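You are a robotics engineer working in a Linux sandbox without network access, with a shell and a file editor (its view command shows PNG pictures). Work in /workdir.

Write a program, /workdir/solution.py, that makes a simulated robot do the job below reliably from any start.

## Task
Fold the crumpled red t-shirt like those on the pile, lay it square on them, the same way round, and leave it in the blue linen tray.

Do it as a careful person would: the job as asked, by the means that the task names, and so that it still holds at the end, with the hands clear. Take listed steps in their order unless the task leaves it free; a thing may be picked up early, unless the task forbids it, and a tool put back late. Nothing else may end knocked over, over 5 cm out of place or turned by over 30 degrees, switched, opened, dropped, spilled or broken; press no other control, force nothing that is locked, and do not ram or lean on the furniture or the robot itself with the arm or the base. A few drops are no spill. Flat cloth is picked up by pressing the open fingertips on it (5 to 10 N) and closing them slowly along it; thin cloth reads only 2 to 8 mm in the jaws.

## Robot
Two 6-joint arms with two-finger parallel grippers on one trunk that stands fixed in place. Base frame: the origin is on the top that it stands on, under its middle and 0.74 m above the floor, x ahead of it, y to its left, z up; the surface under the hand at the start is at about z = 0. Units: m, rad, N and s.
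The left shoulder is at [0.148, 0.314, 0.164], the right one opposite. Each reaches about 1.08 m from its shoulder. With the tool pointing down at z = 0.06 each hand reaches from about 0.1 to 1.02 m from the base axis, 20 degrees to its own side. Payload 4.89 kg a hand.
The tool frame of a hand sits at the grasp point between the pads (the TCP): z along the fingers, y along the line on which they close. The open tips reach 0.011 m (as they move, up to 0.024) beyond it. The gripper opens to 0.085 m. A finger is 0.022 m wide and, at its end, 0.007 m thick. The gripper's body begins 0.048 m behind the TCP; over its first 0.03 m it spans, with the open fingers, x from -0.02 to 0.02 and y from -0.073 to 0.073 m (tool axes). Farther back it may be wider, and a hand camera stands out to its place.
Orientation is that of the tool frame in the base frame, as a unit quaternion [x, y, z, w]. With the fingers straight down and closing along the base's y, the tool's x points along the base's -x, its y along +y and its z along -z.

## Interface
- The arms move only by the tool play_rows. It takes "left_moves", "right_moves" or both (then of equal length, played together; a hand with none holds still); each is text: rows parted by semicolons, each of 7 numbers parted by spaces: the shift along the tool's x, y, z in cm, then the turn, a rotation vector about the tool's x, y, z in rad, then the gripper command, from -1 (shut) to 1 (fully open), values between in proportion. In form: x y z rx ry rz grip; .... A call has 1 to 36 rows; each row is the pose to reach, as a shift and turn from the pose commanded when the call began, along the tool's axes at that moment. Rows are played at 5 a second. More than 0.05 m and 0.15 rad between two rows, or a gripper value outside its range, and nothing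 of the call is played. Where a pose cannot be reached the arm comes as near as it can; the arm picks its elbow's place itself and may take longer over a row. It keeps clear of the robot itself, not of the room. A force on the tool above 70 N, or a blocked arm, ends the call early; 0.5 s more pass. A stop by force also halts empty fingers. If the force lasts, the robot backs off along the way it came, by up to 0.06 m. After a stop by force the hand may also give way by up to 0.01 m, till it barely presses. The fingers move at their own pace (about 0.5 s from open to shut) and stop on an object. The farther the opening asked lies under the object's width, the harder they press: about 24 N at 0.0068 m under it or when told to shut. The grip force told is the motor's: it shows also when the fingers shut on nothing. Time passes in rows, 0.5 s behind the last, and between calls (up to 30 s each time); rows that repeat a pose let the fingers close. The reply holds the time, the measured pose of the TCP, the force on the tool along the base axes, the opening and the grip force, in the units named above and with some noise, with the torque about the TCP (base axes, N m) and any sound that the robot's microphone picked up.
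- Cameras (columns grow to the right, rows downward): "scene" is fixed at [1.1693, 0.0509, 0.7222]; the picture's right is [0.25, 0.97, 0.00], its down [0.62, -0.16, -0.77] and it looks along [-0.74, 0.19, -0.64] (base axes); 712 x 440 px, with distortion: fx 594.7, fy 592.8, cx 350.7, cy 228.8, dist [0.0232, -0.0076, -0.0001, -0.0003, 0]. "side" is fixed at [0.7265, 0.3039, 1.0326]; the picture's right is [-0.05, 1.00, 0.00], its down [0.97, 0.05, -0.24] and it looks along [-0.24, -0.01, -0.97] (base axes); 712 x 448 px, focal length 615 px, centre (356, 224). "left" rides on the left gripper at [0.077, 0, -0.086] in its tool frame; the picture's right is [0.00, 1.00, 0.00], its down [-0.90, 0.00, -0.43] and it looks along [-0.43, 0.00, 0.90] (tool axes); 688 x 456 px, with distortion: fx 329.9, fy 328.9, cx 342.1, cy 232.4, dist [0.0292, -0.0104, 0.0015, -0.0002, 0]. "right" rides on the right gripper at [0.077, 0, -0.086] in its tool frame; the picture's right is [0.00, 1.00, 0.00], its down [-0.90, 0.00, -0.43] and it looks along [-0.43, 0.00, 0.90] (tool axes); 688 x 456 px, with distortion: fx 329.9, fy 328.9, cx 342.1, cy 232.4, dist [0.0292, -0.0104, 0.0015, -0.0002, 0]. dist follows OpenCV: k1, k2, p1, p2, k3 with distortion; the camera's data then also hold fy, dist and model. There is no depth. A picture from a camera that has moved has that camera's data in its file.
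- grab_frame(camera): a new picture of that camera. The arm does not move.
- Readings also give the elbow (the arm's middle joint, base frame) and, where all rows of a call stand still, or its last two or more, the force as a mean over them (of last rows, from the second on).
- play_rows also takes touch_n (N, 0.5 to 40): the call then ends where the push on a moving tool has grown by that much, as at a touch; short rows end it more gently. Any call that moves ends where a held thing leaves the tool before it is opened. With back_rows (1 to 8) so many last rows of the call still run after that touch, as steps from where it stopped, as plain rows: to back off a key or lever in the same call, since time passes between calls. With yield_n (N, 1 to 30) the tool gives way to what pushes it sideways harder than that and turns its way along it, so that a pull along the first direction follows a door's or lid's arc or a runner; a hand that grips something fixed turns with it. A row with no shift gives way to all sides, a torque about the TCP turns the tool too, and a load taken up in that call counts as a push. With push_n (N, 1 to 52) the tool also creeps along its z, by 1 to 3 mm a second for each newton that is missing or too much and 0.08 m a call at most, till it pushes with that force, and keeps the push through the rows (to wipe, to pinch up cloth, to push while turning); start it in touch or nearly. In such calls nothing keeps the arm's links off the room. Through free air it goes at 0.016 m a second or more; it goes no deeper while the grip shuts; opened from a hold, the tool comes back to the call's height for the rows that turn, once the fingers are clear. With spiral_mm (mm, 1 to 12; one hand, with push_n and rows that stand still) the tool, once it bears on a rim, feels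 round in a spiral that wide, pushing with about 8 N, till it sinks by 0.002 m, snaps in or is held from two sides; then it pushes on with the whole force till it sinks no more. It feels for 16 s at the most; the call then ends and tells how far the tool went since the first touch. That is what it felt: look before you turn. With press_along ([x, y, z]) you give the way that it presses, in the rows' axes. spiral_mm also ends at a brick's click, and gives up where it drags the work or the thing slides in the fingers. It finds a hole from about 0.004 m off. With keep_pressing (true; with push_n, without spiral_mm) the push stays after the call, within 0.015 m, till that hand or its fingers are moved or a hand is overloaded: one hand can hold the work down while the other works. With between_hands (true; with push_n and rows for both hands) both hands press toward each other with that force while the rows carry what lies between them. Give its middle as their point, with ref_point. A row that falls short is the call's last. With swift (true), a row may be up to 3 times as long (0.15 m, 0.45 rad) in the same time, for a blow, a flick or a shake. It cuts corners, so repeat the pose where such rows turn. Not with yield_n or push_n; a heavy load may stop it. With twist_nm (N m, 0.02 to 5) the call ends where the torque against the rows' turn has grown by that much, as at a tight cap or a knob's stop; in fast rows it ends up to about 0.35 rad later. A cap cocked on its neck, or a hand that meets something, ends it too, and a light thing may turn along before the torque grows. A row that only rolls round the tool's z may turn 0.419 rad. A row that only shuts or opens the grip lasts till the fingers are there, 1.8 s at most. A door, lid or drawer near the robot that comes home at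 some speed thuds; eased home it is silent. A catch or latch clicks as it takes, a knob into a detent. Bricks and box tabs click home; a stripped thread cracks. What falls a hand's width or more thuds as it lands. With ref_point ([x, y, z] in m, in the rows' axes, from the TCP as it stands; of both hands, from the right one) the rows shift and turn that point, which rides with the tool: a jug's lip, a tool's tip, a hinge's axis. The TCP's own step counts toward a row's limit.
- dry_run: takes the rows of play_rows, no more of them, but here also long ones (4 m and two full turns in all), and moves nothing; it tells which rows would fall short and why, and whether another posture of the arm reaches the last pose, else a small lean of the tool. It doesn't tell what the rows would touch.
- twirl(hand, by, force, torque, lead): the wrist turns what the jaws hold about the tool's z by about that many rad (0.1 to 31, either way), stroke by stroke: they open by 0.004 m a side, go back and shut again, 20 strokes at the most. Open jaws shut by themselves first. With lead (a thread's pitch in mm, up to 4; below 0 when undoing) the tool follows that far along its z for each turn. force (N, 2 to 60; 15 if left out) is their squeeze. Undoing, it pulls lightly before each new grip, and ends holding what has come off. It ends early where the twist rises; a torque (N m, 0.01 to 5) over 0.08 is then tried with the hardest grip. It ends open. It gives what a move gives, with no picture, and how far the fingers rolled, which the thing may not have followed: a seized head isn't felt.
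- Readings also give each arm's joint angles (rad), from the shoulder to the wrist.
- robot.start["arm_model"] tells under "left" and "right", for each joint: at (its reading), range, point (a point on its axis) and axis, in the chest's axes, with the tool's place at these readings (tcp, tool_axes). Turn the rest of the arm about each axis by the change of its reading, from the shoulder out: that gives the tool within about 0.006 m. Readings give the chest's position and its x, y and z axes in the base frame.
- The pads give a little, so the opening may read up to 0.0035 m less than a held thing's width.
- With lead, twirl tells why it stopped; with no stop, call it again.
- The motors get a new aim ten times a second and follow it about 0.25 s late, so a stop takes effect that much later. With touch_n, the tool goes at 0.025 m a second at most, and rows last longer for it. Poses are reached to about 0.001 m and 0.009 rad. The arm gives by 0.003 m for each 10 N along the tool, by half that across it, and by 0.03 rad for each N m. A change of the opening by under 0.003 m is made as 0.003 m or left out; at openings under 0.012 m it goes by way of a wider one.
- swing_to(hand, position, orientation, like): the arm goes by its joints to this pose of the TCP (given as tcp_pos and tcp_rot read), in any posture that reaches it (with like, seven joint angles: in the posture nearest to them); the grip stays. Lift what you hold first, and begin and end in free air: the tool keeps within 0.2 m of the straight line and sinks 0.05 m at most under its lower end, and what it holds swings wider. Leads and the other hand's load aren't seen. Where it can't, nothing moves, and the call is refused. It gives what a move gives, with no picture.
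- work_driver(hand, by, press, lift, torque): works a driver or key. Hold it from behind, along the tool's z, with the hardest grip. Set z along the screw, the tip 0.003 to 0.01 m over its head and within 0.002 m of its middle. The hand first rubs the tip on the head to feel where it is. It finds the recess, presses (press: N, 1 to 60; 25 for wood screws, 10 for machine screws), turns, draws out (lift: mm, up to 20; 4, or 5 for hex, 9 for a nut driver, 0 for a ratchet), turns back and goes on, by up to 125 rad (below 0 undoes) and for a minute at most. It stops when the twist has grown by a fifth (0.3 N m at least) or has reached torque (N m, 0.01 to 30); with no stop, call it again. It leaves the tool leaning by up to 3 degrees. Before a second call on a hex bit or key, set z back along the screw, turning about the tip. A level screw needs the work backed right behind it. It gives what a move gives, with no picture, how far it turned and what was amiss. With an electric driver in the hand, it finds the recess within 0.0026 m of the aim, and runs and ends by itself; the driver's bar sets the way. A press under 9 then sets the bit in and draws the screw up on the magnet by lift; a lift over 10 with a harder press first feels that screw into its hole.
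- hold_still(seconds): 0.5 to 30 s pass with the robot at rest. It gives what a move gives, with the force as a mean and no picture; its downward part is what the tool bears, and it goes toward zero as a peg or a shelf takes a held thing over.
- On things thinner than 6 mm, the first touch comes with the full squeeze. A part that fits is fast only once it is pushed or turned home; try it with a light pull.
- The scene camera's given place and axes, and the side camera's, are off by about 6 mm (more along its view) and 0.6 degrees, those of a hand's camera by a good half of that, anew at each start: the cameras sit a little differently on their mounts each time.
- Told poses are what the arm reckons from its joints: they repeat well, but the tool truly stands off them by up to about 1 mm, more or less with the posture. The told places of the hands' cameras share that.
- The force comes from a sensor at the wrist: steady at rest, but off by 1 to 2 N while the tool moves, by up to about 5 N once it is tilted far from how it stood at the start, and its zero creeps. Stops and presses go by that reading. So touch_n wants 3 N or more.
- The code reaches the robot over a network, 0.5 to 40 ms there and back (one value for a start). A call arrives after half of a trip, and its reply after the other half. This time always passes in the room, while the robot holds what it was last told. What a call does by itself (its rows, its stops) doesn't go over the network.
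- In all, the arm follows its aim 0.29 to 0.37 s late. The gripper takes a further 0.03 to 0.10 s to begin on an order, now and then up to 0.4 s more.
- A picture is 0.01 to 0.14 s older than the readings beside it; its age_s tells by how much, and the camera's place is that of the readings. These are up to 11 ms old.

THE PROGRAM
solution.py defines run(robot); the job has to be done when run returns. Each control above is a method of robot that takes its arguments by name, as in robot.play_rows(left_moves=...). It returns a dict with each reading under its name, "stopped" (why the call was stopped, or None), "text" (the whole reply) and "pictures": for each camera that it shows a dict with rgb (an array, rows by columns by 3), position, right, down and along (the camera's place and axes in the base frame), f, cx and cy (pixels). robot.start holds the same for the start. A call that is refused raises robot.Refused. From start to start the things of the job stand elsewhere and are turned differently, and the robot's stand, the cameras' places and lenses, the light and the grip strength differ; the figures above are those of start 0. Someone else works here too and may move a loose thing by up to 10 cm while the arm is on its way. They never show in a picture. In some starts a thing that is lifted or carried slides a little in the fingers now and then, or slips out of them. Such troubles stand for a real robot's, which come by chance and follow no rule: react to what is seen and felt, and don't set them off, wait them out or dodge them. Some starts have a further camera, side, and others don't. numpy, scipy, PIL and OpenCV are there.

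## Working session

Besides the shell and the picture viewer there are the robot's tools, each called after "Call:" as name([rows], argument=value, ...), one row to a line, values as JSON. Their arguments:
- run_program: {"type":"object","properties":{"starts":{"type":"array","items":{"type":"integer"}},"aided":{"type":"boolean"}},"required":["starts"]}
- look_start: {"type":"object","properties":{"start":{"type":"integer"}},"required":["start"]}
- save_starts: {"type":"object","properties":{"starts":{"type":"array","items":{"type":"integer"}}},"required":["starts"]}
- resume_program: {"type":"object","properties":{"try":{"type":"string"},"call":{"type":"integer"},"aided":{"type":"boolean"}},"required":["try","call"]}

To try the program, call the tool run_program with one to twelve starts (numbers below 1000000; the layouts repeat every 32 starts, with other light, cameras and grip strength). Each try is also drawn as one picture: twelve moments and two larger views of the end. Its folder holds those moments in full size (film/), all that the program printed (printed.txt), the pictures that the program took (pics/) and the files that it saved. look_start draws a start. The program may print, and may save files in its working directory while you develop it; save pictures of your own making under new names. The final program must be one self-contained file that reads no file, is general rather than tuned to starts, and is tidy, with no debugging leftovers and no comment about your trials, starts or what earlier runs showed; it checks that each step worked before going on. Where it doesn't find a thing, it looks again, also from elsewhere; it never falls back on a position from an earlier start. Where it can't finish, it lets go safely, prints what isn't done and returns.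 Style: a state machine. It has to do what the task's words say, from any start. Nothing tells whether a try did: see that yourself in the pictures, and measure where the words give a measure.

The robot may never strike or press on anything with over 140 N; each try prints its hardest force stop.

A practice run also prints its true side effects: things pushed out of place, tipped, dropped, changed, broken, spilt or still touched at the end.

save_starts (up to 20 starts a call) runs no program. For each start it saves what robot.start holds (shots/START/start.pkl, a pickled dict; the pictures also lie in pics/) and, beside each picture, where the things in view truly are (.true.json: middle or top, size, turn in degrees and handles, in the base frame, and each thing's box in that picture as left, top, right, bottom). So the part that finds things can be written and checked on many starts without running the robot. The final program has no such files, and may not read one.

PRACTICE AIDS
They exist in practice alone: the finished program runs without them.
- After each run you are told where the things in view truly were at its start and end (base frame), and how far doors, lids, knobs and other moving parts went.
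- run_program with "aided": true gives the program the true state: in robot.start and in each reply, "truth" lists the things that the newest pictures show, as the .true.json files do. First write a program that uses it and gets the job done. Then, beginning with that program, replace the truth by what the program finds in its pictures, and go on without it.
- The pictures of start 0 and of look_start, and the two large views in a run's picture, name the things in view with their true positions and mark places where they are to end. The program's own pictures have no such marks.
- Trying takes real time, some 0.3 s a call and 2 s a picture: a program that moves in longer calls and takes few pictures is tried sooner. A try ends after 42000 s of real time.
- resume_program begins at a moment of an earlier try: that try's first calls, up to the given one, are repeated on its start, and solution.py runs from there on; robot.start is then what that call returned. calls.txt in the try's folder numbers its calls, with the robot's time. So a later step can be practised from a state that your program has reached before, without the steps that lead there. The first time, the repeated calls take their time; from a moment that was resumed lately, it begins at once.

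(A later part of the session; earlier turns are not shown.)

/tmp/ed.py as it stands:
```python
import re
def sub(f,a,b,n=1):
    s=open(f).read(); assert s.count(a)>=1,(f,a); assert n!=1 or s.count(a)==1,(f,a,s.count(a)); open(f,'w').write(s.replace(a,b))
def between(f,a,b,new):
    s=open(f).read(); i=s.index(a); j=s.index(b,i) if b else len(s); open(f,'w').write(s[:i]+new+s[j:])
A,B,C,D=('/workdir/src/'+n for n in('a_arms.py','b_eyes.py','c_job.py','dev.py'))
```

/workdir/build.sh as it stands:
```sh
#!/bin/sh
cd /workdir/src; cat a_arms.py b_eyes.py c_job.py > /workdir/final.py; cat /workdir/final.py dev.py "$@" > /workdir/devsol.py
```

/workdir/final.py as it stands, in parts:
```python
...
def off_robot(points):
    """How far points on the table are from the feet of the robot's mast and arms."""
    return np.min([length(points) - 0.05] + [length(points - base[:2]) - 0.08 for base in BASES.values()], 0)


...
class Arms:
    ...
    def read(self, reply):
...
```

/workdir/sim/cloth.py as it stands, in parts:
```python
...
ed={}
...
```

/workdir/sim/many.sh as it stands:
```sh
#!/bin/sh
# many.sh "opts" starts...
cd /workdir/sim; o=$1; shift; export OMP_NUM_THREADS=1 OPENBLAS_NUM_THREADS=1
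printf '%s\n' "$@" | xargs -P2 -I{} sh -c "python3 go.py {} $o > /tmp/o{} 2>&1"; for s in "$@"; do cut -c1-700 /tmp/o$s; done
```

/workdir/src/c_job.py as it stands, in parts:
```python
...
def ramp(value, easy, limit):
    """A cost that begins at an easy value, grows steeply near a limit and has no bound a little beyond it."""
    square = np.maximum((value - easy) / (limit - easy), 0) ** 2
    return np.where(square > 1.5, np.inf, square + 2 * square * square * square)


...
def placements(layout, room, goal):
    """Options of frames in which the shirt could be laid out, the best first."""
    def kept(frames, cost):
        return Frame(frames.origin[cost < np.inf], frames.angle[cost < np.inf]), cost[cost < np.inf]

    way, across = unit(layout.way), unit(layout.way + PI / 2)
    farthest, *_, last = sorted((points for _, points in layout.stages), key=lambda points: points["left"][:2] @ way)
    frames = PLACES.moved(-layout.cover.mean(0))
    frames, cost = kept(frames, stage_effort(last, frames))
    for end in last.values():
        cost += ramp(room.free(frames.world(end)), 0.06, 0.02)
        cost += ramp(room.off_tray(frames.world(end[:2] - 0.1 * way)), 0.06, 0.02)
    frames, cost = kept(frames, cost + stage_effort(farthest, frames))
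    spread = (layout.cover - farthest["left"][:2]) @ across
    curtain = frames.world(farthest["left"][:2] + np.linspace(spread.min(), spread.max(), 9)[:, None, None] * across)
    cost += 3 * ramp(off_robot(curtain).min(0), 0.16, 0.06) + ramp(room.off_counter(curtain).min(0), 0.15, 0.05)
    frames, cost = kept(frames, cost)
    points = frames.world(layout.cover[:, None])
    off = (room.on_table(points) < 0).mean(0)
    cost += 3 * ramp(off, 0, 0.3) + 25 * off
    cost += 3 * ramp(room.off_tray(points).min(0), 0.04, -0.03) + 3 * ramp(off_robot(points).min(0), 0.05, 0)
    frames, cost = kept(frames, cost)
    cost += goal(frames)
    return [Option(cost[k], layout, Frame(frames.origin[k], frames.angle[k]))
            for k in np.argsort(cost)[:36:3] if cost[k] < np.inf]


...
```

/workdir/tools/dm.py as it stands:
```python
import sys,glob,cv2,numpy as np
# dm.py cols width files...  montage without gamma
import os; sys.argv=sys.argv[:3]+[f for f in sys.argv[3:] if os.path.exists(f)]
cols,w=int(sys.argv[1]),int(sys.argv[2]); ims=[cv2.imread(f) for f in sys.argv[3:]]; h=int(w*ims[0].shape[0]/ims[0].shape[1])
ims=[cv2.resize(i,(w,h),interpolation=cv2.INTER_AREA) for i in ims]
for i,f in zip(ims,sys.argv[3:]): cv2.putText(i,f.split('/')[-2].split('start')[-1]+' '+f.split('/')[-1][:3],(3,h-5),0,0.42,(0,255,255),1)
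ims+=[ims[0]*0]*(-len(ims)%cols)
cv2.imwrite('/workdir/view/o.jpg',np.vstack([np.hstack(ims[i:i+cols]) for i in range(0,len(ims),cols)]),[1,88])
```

View /workdir/view/o.jpg

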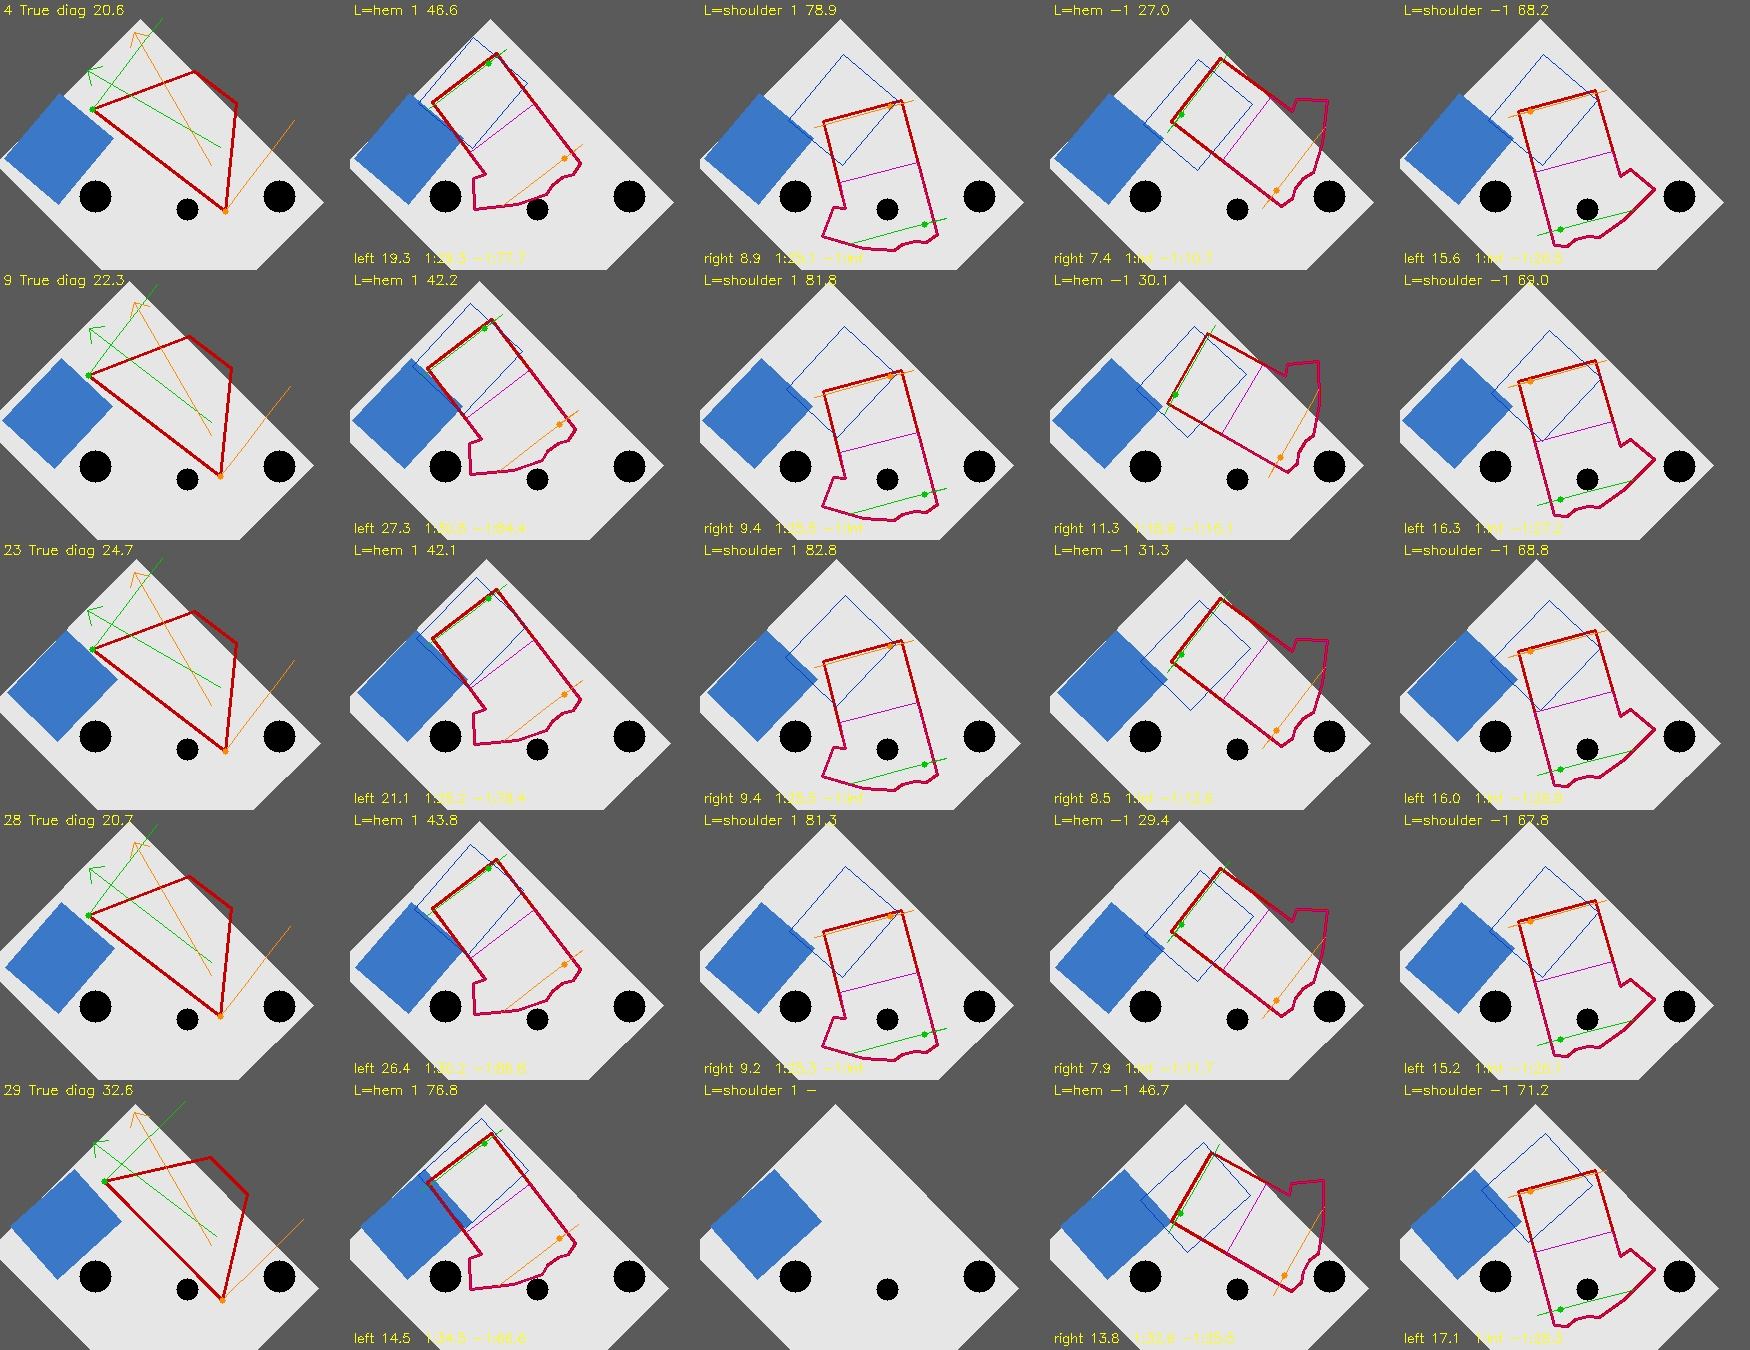

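```bash
cd /workdir && cat > /tmp/e2.py <<'EOF'
exec(open('/tmp/ed.py').read())
sub(C,"3 * ramp(off_robot(points).min(0), 0.05, 0)","3 * ramp(off_robot(points).min(0), 0.05, 0.01)")
EOF
python3 /tmp/e2.py; ./build.sh; cat sim/world.py | head -150; time sim/many.sh "states=25 max_miss=3 every=12" 4 9
```

```text
"""Stand-in for the robot and the room, on the quick cloth model."""
import sys, os, json, pickle, math, glob, time, numpy as np, cv2
from scipy.spatial.transform import Rotation as Rot, Slerp
import cloth as C
from cloth import X,V,W,PIN,PT,NOC,UV,tri,K,BOX,CNT,CYL,FH
ns={}; exec(open('/workdir/exp/base.py').read(),ns); arm,apart,tipf=ns['arm'],ns['apart'],ns['tip']
H=('left','right'); CAM=np.array([[0,1,0],[-0.9027,0,-0.4303],[-0.4303,0,0.9027]]).T
RED=(150,72,74)
def texture(front):
    t=np.zeros((700,760,3),np.uint8); t[:]=RED; P=lambda x,y:(int(380+x*1000),int(y*1000))
    if front:
        cv2.rectangle(t,P(-.055,.455),P(.055,.475),(215,220,205),-1); cv2.circle(t,P(0,.465),38,(215,220,205),-1); cv2.circle(t,P(0,.465),32,(215,190,75),-1)
        for x in np.arange(-.092,.09,.0125): cv2.rectangle(t,P(x,.394),P(x+.007,.41),(200,190,180),-1)
        cv2.ellipse(t,P(0,.65),(73,90),0,180,360,(125,60,62),3)
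    for s in(-1,1): cv2.line(t,P(s*.242,.412),P(s*.2,.618),(115,62,64),2)
    return t
TEX=[texture(0),texture(1)]
def boxtris(c,ax,h,n=1):
    out=[]; g=np.linspace(-1,1,n+1)
    for a in range(3):
        b,d=(a+1)%3,(a+2)%3
        for s in(-1,1):
            p=lambda i,j:c+ax[a]*h[a]*s+ax[b]*h[b]*g[i]+ax[d]*h[d]*g[j]
            for i in range(n):
                for j in range(n): out+=[[p(i,j),p(i+1,j),p(i+1,j+1)],[p(i,j),p(i+1,j+1),p(i,j+1)]]
    return np.array(out)
def axes(a): return np.array([[math.cos(a),math.sin(a),0],[-math.sin(a),math.cos(a),0],[0,0,1]])
class World:
    class Refused(Exception): pass
    def __init__(s,st,out=None,slip=0.0):
        s.rg=rg=np.random.default_rng(st); s.st=st; s.out=out; s.slip=slip; s.notes=[]; s.frames=[]; s.t=0.0; s.npic=0; s.asleep=0
        base=pickle.load(open(f'/workdir/shots/{st%32}/start.pkl','rb'))
        th=sum([json.load(open(g))['things'] for g in glob.glob(f'/workdir/shots/{st%32}/pics/*.true.json')],[])
        p=max([x for x in th if x['name']=='folded staff t-shirt'],key=lambda x:x['centre'][2]); heap=[x for x in th if x['name']=='red staff t-shirt'][0]['centre']
        s.pile=np.array(p['centre'][:2]+[0.]); s.pa=axes(math.radians(p['yaw']-90)); A=s.ta=axes(-math.pi/4 if p['yaw']<70 else 0.)
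        u,w,_=A@s.pile; far=u+rg.uniform(0.215,0.27); far=max(far,0.79) if p['yaw']>70 else far; left=w+rg.uniform(0.175,0.19)
        s.boxes=[(A[0]*(far-0.465)+A[1]*(left-0.59)+[0,0,-0.02],A,np.array([0.465,0.59,0.02]),(222,230,220),14),(s.pile+[0,0,0.0045],s.pa,np.array([0.195,0.16,0.0045]),(85,120,170),3),
                 (s.pile+s.pa[0]*0.015+[0,0,0.025],s.pa,np.array([0.171,0.143,0.018]),RED,3),(np.array([0,0,-0.84]),np.eye(3),np.array([3,3,0.1]),(130,135,128),16),
                 (A[0]*(far-0.275-0.6)+A[1]*(left+0.35)+[0,0,0.1],A,np.array([0.6,0.35,0.02]),(100,140,130),8)]
        for k,(c,ax,h,_,_) in enumerate(s.boxes): BOX[k,0,:3]=c; BOX[k,1:3,:3]=ax[:2]; BOX[k,3,:3]=h
        CNT[3]=len(s.boxes); CYL[:3]=[[0.06,0.42,0.24,0.075],[0.06,-0.42,0.24,0.075],[0,0,0.3,0.035]]
        T=[boxtris(c,ax,h,n) for c,ax,h,_,n in s.boxes]; s.col=np.vstack([np.tile(b[3],(len(t),1)) for b,t in zip(s.boxes,T)]); s.static=np.vstack(T)
        o=np.array([[-.143,.303],[.143,.303],[.143,.64],[.073,.675],[0,.66],[-.073,.675],[-.143,.64]]); s.puv=np.array([[[0,.45],o[k],o[(k+1)%7]] for k in range(7)])
        s.ptri=s.pile+(0.489-s.puv[...,1:])*s.pa[0]+s.puv[...,:1]*s.pa[1]+[0,0,0.0435]
        s.cams={k:{a:b for a,b in v.items() if a!='rgb'}|{'shape':v['rgb'].shape[:2]} for k,v in base['pictures'].items()}
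        s.err={k:(rg.normal(0,0.002 if k in H else 0.0035,3),Rot.from_rotvec(rg.normal(0,0.0035 if k in H else 0.006,3))) for k in s.cams}
        s.gain=rg.uniform(0.7,1.1)*rg.uniform(0.94,1.06,3)
        s.p={h:np.array(base[h+'_tcp_pos'],float) for h in H}; s.R={h:Rot.from_quat(base[h+'_tcp_rot']) for h in H}
        s.gap={h:0.085 for h in H}; s.g={h:1.0 for h in H}; s.hold={h:None for h in H}; s.F={h:np.zeros(3) for h in H}; s.base=base; s.home=s.pile.copy()
        s.crumple(heap); s.start=dict(base,**s.reply(None)); s.start['pictures']={c:s.picture(c) for c in s.cams}
    def crumple(s,at):
        f=f'/workdir/sim/heaps/{s.st}.npy'; rg=s.rg; PIN[:]=-1; W[:]=1; NOC[:]=0; V[:]=0; C.XR[:]=9
        if os.path.exists(f): X[:]=np.load(f); return
        rg=np.random.default_rng(s.st+999); a=rg.uniform(0,6.28); q=(UV-[0,0.34])@axes(a)[:2,:2]; n=CNT[3]; keep=BOX[0].copy(); BOX[0,3,:2]=5; CNT[3]=1; cy=CYL.copy(); CYL[:]=9
        X[:,0]=0.5+0.03*np.sin(q[:,0]*14+a); X[:,1]=q[:,0]*0.95; X[:,2]=q[:,1]+0.5; i=np.argmin(np.linalg.norm(q-[rg.uniform(-.15,.15),rg.uniform(.1,.3)],axis=1)); PIN[i]=2; W[i]=0; PT[i]=X[i]
        d=C.PAR[2]; C.PAR[2]=5
        for k in range(120): K['step'](10)
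        for k in range(400):
            PT[i,2]-=0.004; PT[i,:2]+=0.002*np.array([math.cos(k*0.06+a),math.sin(k*0.05)]); K['step'](10)
            if PT[i,2]<0.13: break
        PIN[:]=-1; W[:]=1
        for k in range(100): K['step'](10)
        X[:,:2]+=np.array(at[:2])-(X[:,:2].min(0)+X[:,:2].max(0))/2; C.PAR[2]=d; CNT[3]=n; BOX[0]=keep; CYL[:]=cy; V[:]=0
        for k in range(60): K['step'](10)
        os.makedirs('/workdir/sim/heaps',exist_ok=True); np.save(f,X)
    def note(s,m):
        if not s.notes or s.notes[-1][1][:14]!=m[:14]: s.notes.append((round(s.t,1),m))
    def render(s,pos,M,f,cx,cy,shape,own=None):
        if getattr(s,'dirty',0): s.static=np.vstack([boxtris(c,ax,h,n) for c,ax,h,_,n in s.boxes]); s.dirty=False
        h,w=shape; parts=[X[tri,:3],s.ptri,s.static]; col=[np.tile(RED,(len(tri)+7,1)),s.col]
        ang=np.linspace(0,2*math.pi,9); ring=np.cos(ang)[:,None]*M[:,0]+np.sin(ang)[:,None]*M[:,1]
        for k in (H if own!='none' else ()):
            S=arm(k,s.p[k],s.R[k])[0][:-3]; S=S[:-9] if own==k else S
            T=np.array([[[q[:3],q[:3]+ring[j]*q[3],q[:3]+ring[j+1]*q[3]] for j in range(8)] for q in S]).reshape(-1,3,3); parts.append(T); col.append(np.tile((150,155,155),(len(T),1)))
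            A=s.R[k].as_matrix().T; tp=tipf(s.gap[k]/0.0425-1)
            for sg in(-1,1):
                for c,hh in(([0,sg*(s.gap[k]/2+0.0035),tp-0.019],[0.011,0.0035,0.019]),([0,sg*(s.gap[k]/2+0.012),tp-0.045],[0.012,0.009,0.02])):
                    parts.append(boxtris(s.p[k]+np.array(c)@A,A,hh)); col.append(np.tile((35,36,36),(12,1)))
        parts.append(boxtris(np.array([-0.03,0,0.4]),np.eye(3),[0.015,0.015,0.4],3)); col.append(np.tile((60,65,80),(108,1)))
        T=np.vstack(parts); col=np.vstack(col).astype('f4'); q=(T-pos)@M; z=np.where(q[...,2]>0.012,1/np.maximum(q[...,2],1e-6),-1); n=len(T)
        C.RT[:n,:,0]=np.clip(q[...,0]*z*f+cx,-1e5,1e5); C.RT[:n,:,1]=np.clip(q[...,1]*z*f+cy,-1e5,1e5); C.RT[:n,:,2]=z; C.ZB[:]=0; C.ID[:]=n-1; K['raster'](n,w,h)
        I=C.ID[:h,:w]; B=C.BA[:h,:w,:3]; N=np.cross(T[:,1]-T[:,0],T[:,2]-T[:,0]); N/=np.linalg.norm(N,axis=1)[:,None]+1e-12; face=(N*(pos-T[:,0])).sum(1)>0; N[~face]*=-1
        im=col[I]; m=I<len(tri)+7; uv=(np.vstack([UV[tri],s.puv])[I[m]]*B[m][...,None]).sum(1); face[len(tri):]=True
        r,c=np.clip((uv[:,1]*1000).astype(int),0,699),np.clip((uv[:,0]*1000+380).astype(int),0,759)
        im[m]=np.where(face[I[m]][:,None],TEX[1][r,c],TEX[0][r,c]); im*=(0.68+0.32*N@[0.2,0.15,0.97])[I][...,None]
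        d=1/np.maximum(C.ZB[:h,:w],0.2); im*=(1-np.clip((d-cv2.GaussianBlur(d,(0,0),3))*40,0,0.3))[...,None]
        return im
    def picture(s,c):
        k=dict(s.cams[c]); shape=k.pop('shape')
        if c in H: M=s.R[c].as_matrix()@CAM; pos=s.p[c]+s.R[c].apply([0.077,0,-0.086])
        else: M=np.array([k['right'],k['down'],k['along']]).T; pos=np.array(k['position'])
        k.update(position=pos.tolist(),right=M[:,0].tolist(),down=M[:,1].tolist(),along=M[:,2].tolist(),fy=k['f'],dist=np.zeros(5))
        e,r=s.err[c]; im=s.render(pos+M@e,M@r.as_matrix(),k['f'],k['cx'],k['cy'],shape,c)
        k['rgb']=np.clip(cv2.GaussianBlur(im*s.gain,(0,0),0.7)+s.rg.normal(0,2,im.shape),0,255).astype(np.uint8); return k
    def film(s,tag=''):
        if s.out is None: return
        t=np.array([0.45,0.08,0.15]); pos=t+s.ta[0]*1.1+s.ta[1]*-0.55+[0,0,1.0]; al=(t-pos)/np.linalg.norm(t-pos); rt=np.cross(al,[0,0,1]); rt/=np.linalg.norm(rt)
        im=s.render(pos,np.stack([rt,np.cross(al,rt),al],1),400,175,135,(250,350)).clip(0,255).astype(np.uint8)
        cv2.putText(im,f'{s.t:.1f} {tag}',(3,12),0,0.42,(255,255,0),1); s.frames.append(im)
    def top(s,c=None,f=560):
        c=np.array([0.45,0.08,0]) if c is None else c
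        im=s.render(c+[0,0,1.6],np.array([[0,-1,0],[-1,0,0],[0,0,-1.]]).T,f,175,125,(250,350),'none').clip(0,255).astype(np.uint8)
        return im
    def grab_frame(s,camera):
        if camera not in s.cams: raise s.Refused('no such camera')
        s.npic+=1; return {'pictures':{camera:s.picture(camera)},'stopped':None}
    def reply(s,stop,text=''):
        o={'stopped':stop,'text':text,'clock':round(s.t,1),'pictures':{}}
        for h in H:
            o[h+'_tcp_pos']=s.p[h].round(4).tolist(); o[h+'_tcp_rot']=s.R[h].as_quat().round(4).tolist(); o[h+'_force']=(s.F[h]+s.rg.normal(0,0.4,3)).round(1).tolist(); o[h+'_finger_gap']=round(s.gap[h],4)
        return o
    def ground(s,p):
        for c,ax,h,_,_ in s.boxes[2::-1]:
            if (np.abs(ax[:2]@(p-c))<h[:2]).all(): return c[2]+h[2]
        return -0.74
    def drop(s,h):
        m=PIN==H.index(h); PIN[m]=-1; W[m]=1; s.hold[h]=None; s.free=s.t
    def shove(s):
        for h in H:
            tp=tipf(s.gap[h]/0.0425-1); t=s.p[h]+s.R[h].apply([0,0,tp])
            if t[2]<0.012 and s.gap[h]>0.05 and s.hold[h] is None:
                q=s.pa[:2]@(t-s.pile); e=np.array([0.206,0.171])-np.abs(q)
                if (e>0).all():
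                    a=e.argmin(); d=-np.sign(q[a])*e[a]*s.pa[a]
                    if e[a]>0.012: s.note('HIT tray from above'); continue
                    on=(np.abs((X[:,:3]-s.pile)@s.pa[:2].T)<[0.2,0.165]).all(1)&(X[:,2]>0.008)
                    if on.mean()>0.7: on[:]=True
                    X[on,:3]+=d; s.pile=s.pile+d; s.ptri=s.ptri+d; s.dirty=True
                    for k in(1,2): s.boxes[k]=(s.boxes[k][0]+d,*s.boxes[k][1:]); BOX[k,0,:3]+=d
    def tick(s,ms=20):
        s.t+=ms/1000; lost=False; s.shove()
        for k,h in enumerate(H):
            want=(s.g[h]+1)*0.0425; old=s.gap[h]; s.gap[h]=float(np.clip(want,old-0.17*ms/1000,old+0.17*ms/1000)); tp=tipf(s.gap[h]/0.0425-1); M=s.R[h].as_matrix()
            if s.hold[h] is None and s.gap[h]<old-1e-5 and want<0.056 and old>0.012 and s.p[h][2]-s.ground(s.p[h])<0.055:
                q=(X[:,:3]-s.p[h])@M; m=np.flatnonzero((np.abs(q[:,0])<0.017)&(np.abs(q[:,1])<old/2+0.006)&(q[:,2]>-0.03)&(q[:,2]<tp+0.009)&(PIN<0))
                if len(m):
                    a=q[m].copy(); b=a.copy(); b[:,1]*=0.08; b[:,2]=np.minimum(a[:,2]+0.024-tp,0.024)-np.clip(old/2-np.abs(a[:,1]),0,1)*0.9-0.002
                    s.hold[h]=(m,a,b,old); PIN[m]=k; W[m]=0
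            if s.hold[h] is not None:
                m,a,b,g0=s.hold[h]; s.gap[h]=max(s.gap[h],0.003)
                if s.gap[h]>old+1e-5 and s.gap[h]>0.012: s.drop(h)
                elif np.linalg.norm(s.F[h])>25 and s.p[h][2]>0.1 or (s.p[h][2]>0.15 and s.rg.random()<s.slip*ms/1000): s.drop(h); lost=True; s.note(f'slip {h} {np.linalg.norm(s.F[h]):.0f} N')
                else:
                    f=min(1,(g0-s.gap[h])/(g0-0.003)); PT[m,:3]=(a+(b-a)*f)@M.T+s.p[h]; PT[m,2]=np.maximum(PT[m,2],s.ground(s.p[h])+0.002)
        P=X[PIN>=0,:3]; NOC[:]=0
        if len(P): NOC[:]=np.linalg.norm(X[:,None,:3]-P[None],axis=2).min(1)<0.012
        moving=len(P) and np.abs(PT[PIN>=0]-X[PIN>=0]).max()>2e-5
        s.asleep=0 if moving or np.sort(np.abs(V).max(1))[-8]>0.012 or getattr(s,'free',0)>s.t-0.3 else s.asleep+1
        if s.asleep<10:
            FH[:]=0; K['step'](ms); s.busy=getattr(s,'busy',0)+ms/1000
4 125s t=186 (np.False_, 'tray 0.048 edges(near far right left) [ -1.4   0.1  58.7 -49.1] fill 0.27 neck [ 0.031 -0.559  0.013] up True top 0.046') []
   survey make_room [make_room: the tray does not go where it is pushed] recover make_room [make_room: the tray does not go where it is pushed] recover make_room [make_room: the tray does not go where it is pushed] recover make_room [make_room: the tray does not go where it is pushed]
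9 96s t=96 (np.False_, 'tray 0.353 edges(near far right left) [-43.1  27.3  35.5 -41.1] fill 0.69 neck [ 0.446 -0.338  0.019] up False top 0.323') []
   survey make_room assess pull_out trail take_far_end [take_far_end: the shirt is not in sight] recover put_down make_room assess pull_out trail take_far_end [take_far_end: the shirt is not in sight] recover put_down make_room assess pull_out trail take_far_end [take_far_end: the shirt is not in sight] recover put_down make_room assess pull_out
real	2m7.069s
user	3m38.375s
sys	0m1.477s
```

```bash
cd /workdir && head -60 sim/out/4/log.txt | cut -c1-220; echo; head -70 sim/out/9/log.txt | cut -c1-220
```

```text
    1s t=  0.0 #0 STATE survey
    2s t=  1.7 #1   play  | [0.45, 0.346, 0.619] F[0.8, -0.1, 0.3] g0.085 | [0.45, -0.246, 0.619] F[0.6, -0.5, 0.2] g0.085
    3s t=  1.7 #3   tray (0.524,0.290,140.1) seen 1.00
    4s t=  3.4 #4   play  | [0.524, 0.27, 0.528] F[-0.7, 1.1, 0.4] g0.085 | [0.406, -0.42, 0.445] F[0.2, 0.2, 0.2] g0.085
    5s t=  3.4 #5   tray (0.522,0.291,139.6) seen 0.99
    5s t=  3.4 #5   pile (0.523,0.292,319.8)
    5s t=  3.4 #5   table (0.191,0.162,315.1) [0.416, 0.511]
    7s t=  3.4 #5   cloth area 0.047 hidden 0.0000 up False letters False at [0.238, -0.048]
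    7s t=  3.4 #5 STATE make_room
    8s t=  4.1 #6   play  | [0.522, 0.271, 0.528] F[0.1, -0.5, 0.1] g0.085 | [0.406, -0.42, 0.445] F[0.0, 0.1, 0.1] g0.085
    8s t=  4.1 #7   tray (0.522,0.291,139.7) seen 0.99
    9s t=  4.8 #8   play  | [0.522, 0.271, 0.528] F[-0.2, 0.5, 0.2] g0.085 | [0.406, -0.42, 0.445] F[-0.4, -0.1, -0.4] g0.085
    9s t=  4.8 #9   tray (0.522,0.291,-40.2) seen 0.99
   10s t=  6.7 #10   play  | [0.399, 0.146, 0.07] F[0.0, -0.3, 0.2] g0.0595 | [0.406, -0.42, 0.445] F[-0.3, 0.8, -0.2] g0.085
   12s t=  9.1 #11   play touch_n | [0.402, 0.15, 0.022] F[1.1, 0.3, 0.2] g0.0595 | [0.406, -0.42, 0.445] F[-0.4, 0.2, -0.4] g0.085
   14s t= 11.2 #12   play  | [0.42, 0.17, 0.21] F[-0.3, 0.4, 0.0] g0.0595 | [0.406, -0.42, 0.445] F[-0.4, 0.6, -0.1] g0.085
   15s t= 12.5 #13   play  | [0.564, 0.321, 0.528] F[0.1, 0.2, -0.5] g0.085 | [0.406, -0.42, 0.445] F[-0.5, 0.5, -0.3] g0.085
   15s t= 12.5 #14   tray (0.553,0.328,139.9) seen 0.98
   17s t= 14.4 #15   play  | [0.431, 0.184, 0.07] F[0.3, 0.8, -0.3] g0.0595 | [0.406, -0.42, 0.445] F[0.4, -0.4, 0.1] g0.085
   19s t= 16.9 #16   play touch_n | [0.434, 0.187, 0.022] F[-0.2, -0.2, -0.5] g0.0595 | [0.406, -0.42, 0.445] F[-0.2, 0.6, -0.5] g0.085
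   20s t= 18.6 #17   play  | [0.42, 0.171, 0.21] F[-0.1, -0.4, 0.2] g0.0595 | [0.406, -0.42, 0.445] F[0.2, 0.4, 0.1] g0.085
   21s t= 19.9 #18   play  | [0.564, 0.322, 0.528] F[0.1, -0.4, -0.5] g0.085 | [0.406, -0.42, 0.445] F[0.1, -0.1, 0.3] g0.085
   22s t= 19.9 #19   tray (0.553,0.328,319.9) seen 0.98
   23s t= 21.8 #20   play  | [0.431, 0.184, 0.07] F[-0.4, -0.5, -0.4] g0.0595 | [0.406, -0.42, 0.445] F[0.3, -0.1, 0.1] g0.085
   25s t= 24.2 #21   play touch_n | [0.434, 0.187, 0.022] F[-0.4, 0.3, 0.6] g0.0595 | [0.406, -0.42, 0.445] F[0.7, 0.1, 0.2] g0.085
   26s t= 25.9 #22   play  | [0.42, 0.171, 0.21] F[-0.1, 0.1, -0.1] g0.0595 | [0.406, -0.42, 0.445] F[-0.2, 0.0, 0.6] g0.085
   28s t= 27.2 #23   play  | [0.564, 0.321, 0.528] F[-0.4, 0.2, 1.0] g0.085 | [0.406, -0.42, 0.445] F[-0.4, -0.2, 0.2] g0.085
   28s t= 27.2 #24   tray (0.553,0.329,-40.1) seen 0.98
   29s t= 29.1 #25   play  | [0.431, 0.184, 0.07] F[-0.1, 0.1, -0.1] g0.0595 | [0.406, -0.42, 0.445] F[-0.3, -0.7, -0.2] g0.085
   31s t= 31.6 #26   play touch_n | [0.434, 0.188, 0.022] F[0.2, 0.6, -0.2] g0.0595 | [0.406, -0.42, 0.445] F[0.4, 0.0, -0.3] g0.085
   32s t= 33.3 #27   play  | [0.42, 0.171, 0.21] F[-0.0, 0.3, 0.3] g0.0595 | [0.406, -0.42, 0.445] F[-0.6, -0.3, 0.6] g0.085
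   33s t= 34.6 #28   play  | [0.564, 0.322, 0.528] F[-0.0, 0.2, -0.3] g0.085 | [0.406, -0.42, 0.445] F[0.9, -0.1, -0.2] g0.085
   34s t= 34.6 #29   tray (0.553,0.328,139.9) seen 0.98
   35s t= 36.5 #30   play  | [0.432, 0.184, 0.07] F[-0.4, 0.4, -0.3] g0.0595 | [0.406, -0.42, 0.445] F[0.4, 0.3, 0.2] g0.085
   37s t= 38.9 #31   play touch_n | [0.435, 0.187, 0.022] F[0.1, 0.5, 0.2] g0.0595 | [0.406, -0.42, 0.445] F[-0.0, 0.6, -0.0] g0.085
   38s t= 40.6 #32   play  | [0.421, 0.171, 0.21] F[1.0, -0.9, 0.6] g0.0595 | [0.406, -0.42, 0.445] F[0.1, -0.2, 0.4] g0.085
   39s t= 41.9 #33   play  | [0.564, 0.322, 0.528] F[-0.3, 0.5, -0.1] g0.085 | [0.406, -0.42, 0.445] F[-0.5, 0.2, -0.3] g0.085
   39s t= 41.9 #34   tray (0.553,0.329,139.8) seen 0.98
   40s t= 43.8 #35   play  | [0.432, 0.184, 0.07] F[0.2, 0.1, 0.3] g0.0595 | [0.406, -0.42, 0.445] F[-0.6, -0.0, 0.3] g0.085
   42s t= 46.2 #36   play touch_n | [0.434, 0.188, 0.022] F[-0.2, -0.4, -0.2] g0.0595 | [0.406, -0.42, 0.445] F[0.1, -0.8, -0.2] g0.085
   43s t= 47.9 #37   play  | [0.42, 0.171, 0.21] F[-0.0, 0.1, 0.9] g0.0595 | [0.406, -0.42, 0.445] F[0.4, -0.7, -0.2] g0.085
   43s t= 47.9 #37 TROUBLE make_room: the tray does not go where it is pushed
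   43s t= 47.9 #37 STATE recover
   44s t= 49.4 #38   play  | [0.412, 0.161, 0.319] F[-0.1, -0.3, 0.1] g0.0425 | [0.439, -0.42, 0.55] F[-0.4, 0.8, 0.3] g0.0425
   44s t= 49.4 #38 STATE make_room
   45s t= 50.5 #39   play  | [0.564, 0.321, 0.528] F[-0.1, -0.5, -1.1] g0.085 | [0.406, -0.42, 0.445] F[-0.3, 0.4, 0.0] g0.085
   45s t= 50.5 #40   tray (0.553,0.328,139.9) seen 0.98
   46s t= 51.2 #41   play  | [0.553, 0.309, 0.528] F[-0.1, 0.6, 0.5] g0.085 | [0.406, -0.42, 0.445] F[0.5, -0.4, -0.2] g0.085
   46s t= 51.2 #42   tray (0.553,0.328,-40.4) seen 0.99
   47s t= 53.1 #43   play  | [0.43, 0.184, 0.07] F[0.0, 0.2, -0.8] g0.0595 | [0.406, -0.42, 0.445] F[-0.0, 0.4, -0.3] g0.085
   49s t= 55.6 #44   play touch_n | [0.433, 0.188, 0.022] F[0.2, -0.2, 0.8] g0.0595 | [0.406, -0.42, 0.445] F[0.0, 0.1, -0.2] g0.085
   50s t= 57.3 #45   play  | [0.418, 0.17, 0.21] F[0.1, -0.4, -0.4] g0.0595 | [0.406, -0.42, 0.445] F[-0.5, 0.0, -0.2] g0.085
   50s t= 58.6 #46   play  | [0.563, 0.32, 0.528] F[-0.2, -1.2, 0.1] g0.085 | [0.406, -0.42, 0.445] F[-0.3, 0.1, -0.8] g0.085
   51s t= 58.6 #47   tray (0.553,0.328,-40.1) seen 0.99
   52s t= 60.5 #48   play  | [0.431, 0.184, 0.07] F[-0.1, -0.2, 0.4] g0.0595 | [0.406, -0.42, 0.445] F[0.2, 0.5, -0.5] g0.085
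   53s t= 62.9 #49   play touch_n | [0.434, 0.187, 0.022] F[-0.4, 0.1, -0.2] g0.0595 | [0.406, -0.42, 0.445] F[-0.7, 0.3, -0.3] g0.085
   54s t= 64.6 #50   play  | [0.42, 0.171, 0.21] F[-0.2, -0.8, -0.2] g0.0595 | [0.406, -0.42, 0.445] F[-0.6, 0.3, -1.1] g0.085
   55s t= 65.9 #51   play  | [0.564, 0.322, 0.528] F[0.8, -0.5, 0.4] g0.085 | [0.406, -0.42, 0.445] F[0.2, -0.0, 0.3] g0.085
   55s t= 65.9 #52   tray (0.553,0.329,139.9) seen 0.98
   56s t= 67.8 #53   play  | [0.432, 0.184, 0.07] F[-0.2, 0.5, -0.3] g0.0595 | [0.406, -0.42, 0.445] F[-0.4, -0.2, -0.4] g0.085

    1s t=  0.0 #0 STATE survey
    2s t=  1.7 #1   play  | [0.45, 0.346, 0.619] F[-0.1, 0.4, -0.3] g0.085 | [0.45, -0.246, 0.619] F[0.2, 0.3, -0.6] g0.085
    3s t=  1.7 #3   tray (0.567,0.342,137.1) seen 1.00
    4s t=  3.4 #4   play  | [0.567, 0.322, 0.528] F[-0.6, -0.5, -0.0] g0.085 | [0.406, -0.42, 0.445] F[-0.1, -0.8, -0.1] g0.085
    4s t=  3.4 #5   tray (0.566,0.343,137.1) seen 0.99
    5s t=  3.4 #5   pile (0.568,0.344,317.4)
    5s t=  3.4 #5   table (0.171,0.229,315.4) [0.467, 0.541]
    7s t=  3.4 #5   cloth area 0.046 hidden 0.0000 up False letters False at [0.264, 0.053]
    7s t=  3.4 #5 STATE make_room
    8s t=  4.1 #6   play  | [0.566, 0.323, 0.528] F[-0.1, 0.2, -0.5] g0.085 | [0.406, -0.42, 0.445] F[0.1, 0.1, 0.1] g0.085
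    8s t=  4.1 #7   tray (0.566,0.343,137.2) seen 0.99
    9s t=  4.8 #8   play  | [0.566, 0.323, 0.528] F[0.2, -0.2, 0.5] g0.085 | [0.406, -0.42, 0.445] F[-0.2, -0.1, -0.0] g0.085
    9s t=  4.8 #9   tray (0.566,0.343,-42.9) seen 0.99
   10s t=  6.7 #10   play  | [0.73, 0.19, 0.07] F[0.2, -0.7, -0.5] g0.0595 | [0.406, -0.42, 0.445] F[0.2, -0.4, 0.1] g0.085
   12s t=  9.1 #11   play touch_n | [0.726, 0.193, 0.022] F[0.0, -0.1, -0.5] g0.0595 | [0.406, -0.42, 0.445] F[0.4, 0.6, -0.7] g0.085
   16s t= 14.3 #12   play  | [0.489, 0.414, 0.21] F[0.1, -0.2, -0.7] g0.0595 | [0.406, -0.42, 0.445] F[0.7, 0.3, 0.2] g0.085
   17s t= 15.6 #13   play  | [0.3, 0.57, 0.528] F[0.6, 0.1, 0.1] g0.085 | [0.406, -0.42, 0.445] F[0.5, 0.1, 0.3] g0.085
   18s t= 15.6 #14   tray (0.308,0.583,137.1) seen 0.99
   18s t= 15.6 #14 STATE assess
   19s t= 17.3 #15   play  | [0.3, 0.279, 0.579] F[-0.2, -0.1, 0.0] g0.085 | [0.3, -0.174, 0.579] F[-0.3, 0.8, 0.6] g0.085
   20s t= 17.3 #17   cloth area 0.051 hidden 0.0000 up False letters False at [0.262, 0.05]
   20s t= 17.3 #17 STATE pull_out
   21s t= 18.4 #18   play  | [0.3, 0.236, 0.399] F[-0.6, 0.0, -0.0] g0.085 | [0.3, -0.136, 0.399] F[-0.1, 0.0, 0.2] g0.085
   22s t= 18.4 #20   cloth area 0.052 hidden 0.0000 up False letters False at [0.263, 0.05]
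   25s t= 21.3 #21   play  | [0.346, -0.023, 0.025] F[0.1, -0.0, -0.3] g0.0425 | [0.4, -0.42, 0.446] F[-0.5, -0.2, 0.9] g0.085
   27s t= 23.4 #22   play  | [0.346, -0.023, 0.039] F[-0.3, 0.6, -0.5] g0.003 | [0.4, -0.42, 0.446] F[-0.2, 0.9, -0.1] g0.085
   29s t= 24.9 #23   play  | [0.305, 0.013, 0.322] F[-0.8, 0.1, -0.8] g0.003 | [0.4, -0.42, 0.446] F[0.5, 0.8, 0.1] g0.085
   29s t= 24.9 #23 STATE trail
   33s t= 30.8 #24   play  | [0.686, 0.445, 0.292] F[0.7, 0.0, -1.6] g0.003 | [0.4, -0.42, 0.446] F[0.3, -0.5, 0.5] g0.085
   33s t= 30.8 #24 STATE take_far_end
   34s t= 32.5 #25   play  | [0.686, 0.445, 0.292] F[0.6, -0.2, -1.5] g0.003 | [0.357, -0.039, 0.499] F[-0.2, 0.1, -0.0] g0.085
   34s t= 32.5 #26 TROUBLE take_far_end: the shirt is not in sight
   34s t= 32.5 #26 STATE recover
   34s t= 32.5 #26 STATE put_down
   39s t= 37.6 #27   play  | [0.295, 0.074, 0.161] F[0.2, 0.3, 0.5] g0.003 | [0.4, -0.42, 0.446] F[-0.4, -0.1, -0.2] g0.085
   41s t= 39.1 #28   play  | [0.269, 0.094, 0.266] F[-0.3, -0.7, -0.6] g0.0425 | [0.4, -0.42, 0.446] F[0.6, -0.1, 0.1] g0.085
   41s t= 39.1 #28 STATE make_room
   41s t= 39.1 #28 STATE assess
   43s t= 41.4 #29   play  | [0.3, 0.296, 0.579] F[-0.0, -0.8, -0.8] g0.085 | [0.3, -0.156, 0.579] F[0.2, 0.4, 1.0] g0.085
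   44s t= 41.4 #31   cloth area 0.042 hidden 0.0000 up False letters False at [0.292, 0.089]
   44s t= 41.4 #31 STATE pull_out
   45s t= 42.5 #32   play  | [0.3, 0.275, 0.399] F[0.0, -0.3, 0.4] g0.085 | [0.3, -0.097, 0.399] F[-0.0, 0.1, 0.0] g0.085
   46s t= 42.5 #34   cloth area 0.044 hidden 0.0000 up False letters False at [0.293, 0.088]
   49s t= 45.0 #35   play  | [0.344, 0.188, 0.025] F[0.1, -0.1, -0.3] g0.0425 | [0.4, -0.42, 0.446] F[-0.0, 0.1, 0.4] g0.085
   51s t= 47.1 #36   play  | [0.344, 0.188, 0.039] F[1.0, -0.3, -0.3] g0.003 | [0.4, -0.42, 0.446] F[0.6, 0.2, 0.4] g0.085
   52s t= 48.6 #37   play  | [0.318, 0.138, 0.322] F[0.1, -0.3, -1.2] g0.003 | [0.4, -0.42, 0.446] F[0.1, -0.2, 0.6] g0.085
   52s t= 48.6 #37 STATE trail
   57s t= 54.7 #38   play  | [0.686, 0.445, 0.292] F[0.4, 0.3, -1.0] g0.003 | [0.4, -0.42, 0.446] F[-0.2, 0.3, 0.2] g0.085
   57s t= 54.7 #38 STATE take_far_end
   57s t= 56.4 #39   play  | [0.686, 0.445, 0.292] F[0.4, -0.8, -1.3] g0.003 | [0.357, -0.04, 0.499] F[0.6, 0.6, 0.1] g0.085
   58s t= 56.4 #40 TROUBLE take_far_end: the shirt is not in sight
   58s t= 56.4 #40 STATE recover
   58s t= 56.4 #40 STATE put_down
   62s t= 61.5 #41   play  | [0.295, 0.074, 0.161] F[-0.4, -0.1, -0.6] g0.003 | [0.4, -0.42, 0.446] F[0.8, 0.5, -0.3] g0.085
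   63s t= 63.0 #42   play  | [0.269, 0.094, 0.266] F[-0.2, 1.1, -0.2] g0.0425 | [0.4, -0.42, 0.446] F[-0.2, 0.5, -0.7] g0.085
   63s t= 63.0 #42 STATE make_room
   63s t= 63.0 #42 STATE assess
   65s t= 65.3 #43   play  | [0.3, 0.296, 0.579] F[0.1, -0.4, -0.2] g0.085 | [0.3, -0.156, 0.579] F[-0.1, -0.2, 0.3] g0.085
   66s t= 65.3 #45   cloth area 0.044 hidden 0.0000 up False letters False at [0.27, 0.063]
   66s t= 65.3 #45 STATE pull_out
   67s t= 66.4 #46   play  | [0.3, 0.249, 0.399] F[0.2, 0.0, -0.2] g0.085 | [0.3, -0.124, 0.399] F[-0.3, -0.1, -0.3] g0.085
   67s t= 66.4 #48   cloth area 0.047 hidden 0.0000 up False letters False at [0.267, 0.062]
   69s t= 68.9 #49   play  | [0.35, 0.124, 0.025] F[0.2, -0.3, 0.3] g0.0425 | [0.4, -0.42, 0.446] F[-1.3, -0.1, -0.4] g0.085
   71s t= 71.0 #50   play  | [0.35, 0.124, 0.039] F[0.0, -0.6, -0.3] g0.003 | [0.4, -0.42, 0.446] F[-0.2, 0.2, 0.6] g0.085
   73s t= 72.5 #51   play  | [0.309, 0.093, 0.322] F[-0.0, -0.3, -0.9] g0.003 | [0.4, -0.42, 0.446] F[0.2, 0.4, 0.2] g0.085
   73s t= 72.5 #51 STATE trail
   77s t= 78.5 #52   play  | [0.686, 0.445, 0.292] F[0.2, -0.1, -1.4] g0.003 | [0.4, -0.42, 0.446] F[0.4, -0.4, 0.2] g0.085
   77s t= 78.5 #52 STATE take_far_end
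   78s t= 80.2 #53   play  | [0.686, 0.445, 0.292] F[0.2, -0.2, -1.5] g0.003 | [0.357, -0.039, 0.499] F[0.0, 0.3, 0.7] g0.085
   79s t= 80.2 #54 TROUBLE take_far_end: the shirt is not in sight
```

View /workdir/sim/out/9/film.jpg

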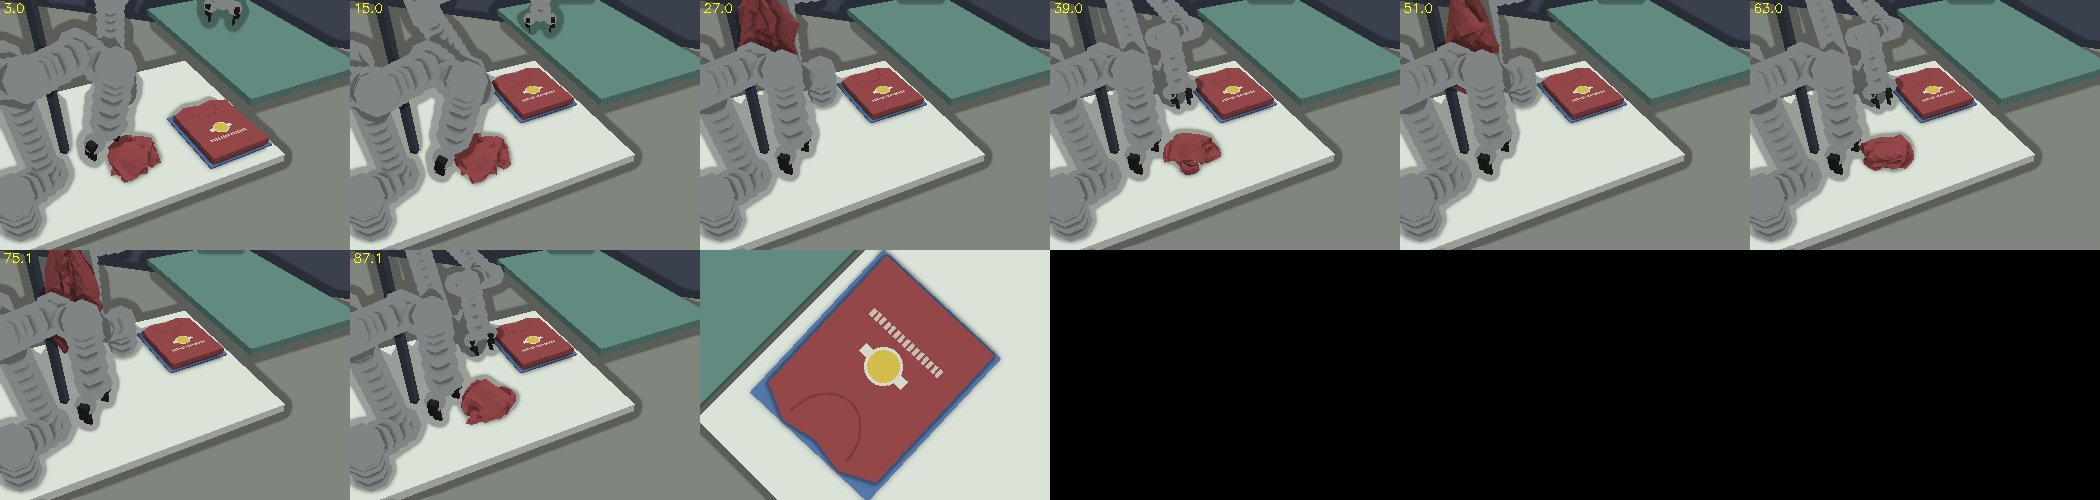

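```bash
cd /workdir && ls shots/4/pics shots/9/pics; python3 tools/dm.py 3 700 shots/4/pics/*scene.png shots/9/pics/*scene.png shots/23/pics/*scene.png shots/28/pics/*scene.png shots/29/pics/*scene.png shots/4/pics/*left.png shots/9/pics/*left.png shots/23/pics/*left.png shots/29/pics/*left.png
```

```text
shots/4/pics:
000_left.json
000_left.png
000_left.true.json
000_right.json
000_right.png
000_right.true.json
000_scene.json
000_scene.png
000_scene.true.json
000_side.json
000_side.png
000_side.true.json

shots/9/pics:
000_left.json
000_left.png
000_left.true.json
000_right.json
000_right.png
000_right.true.json
000_scene.json
000_scene.png
000_scene.true.json
000_side.json
000_side.png
000_side.true.json
```

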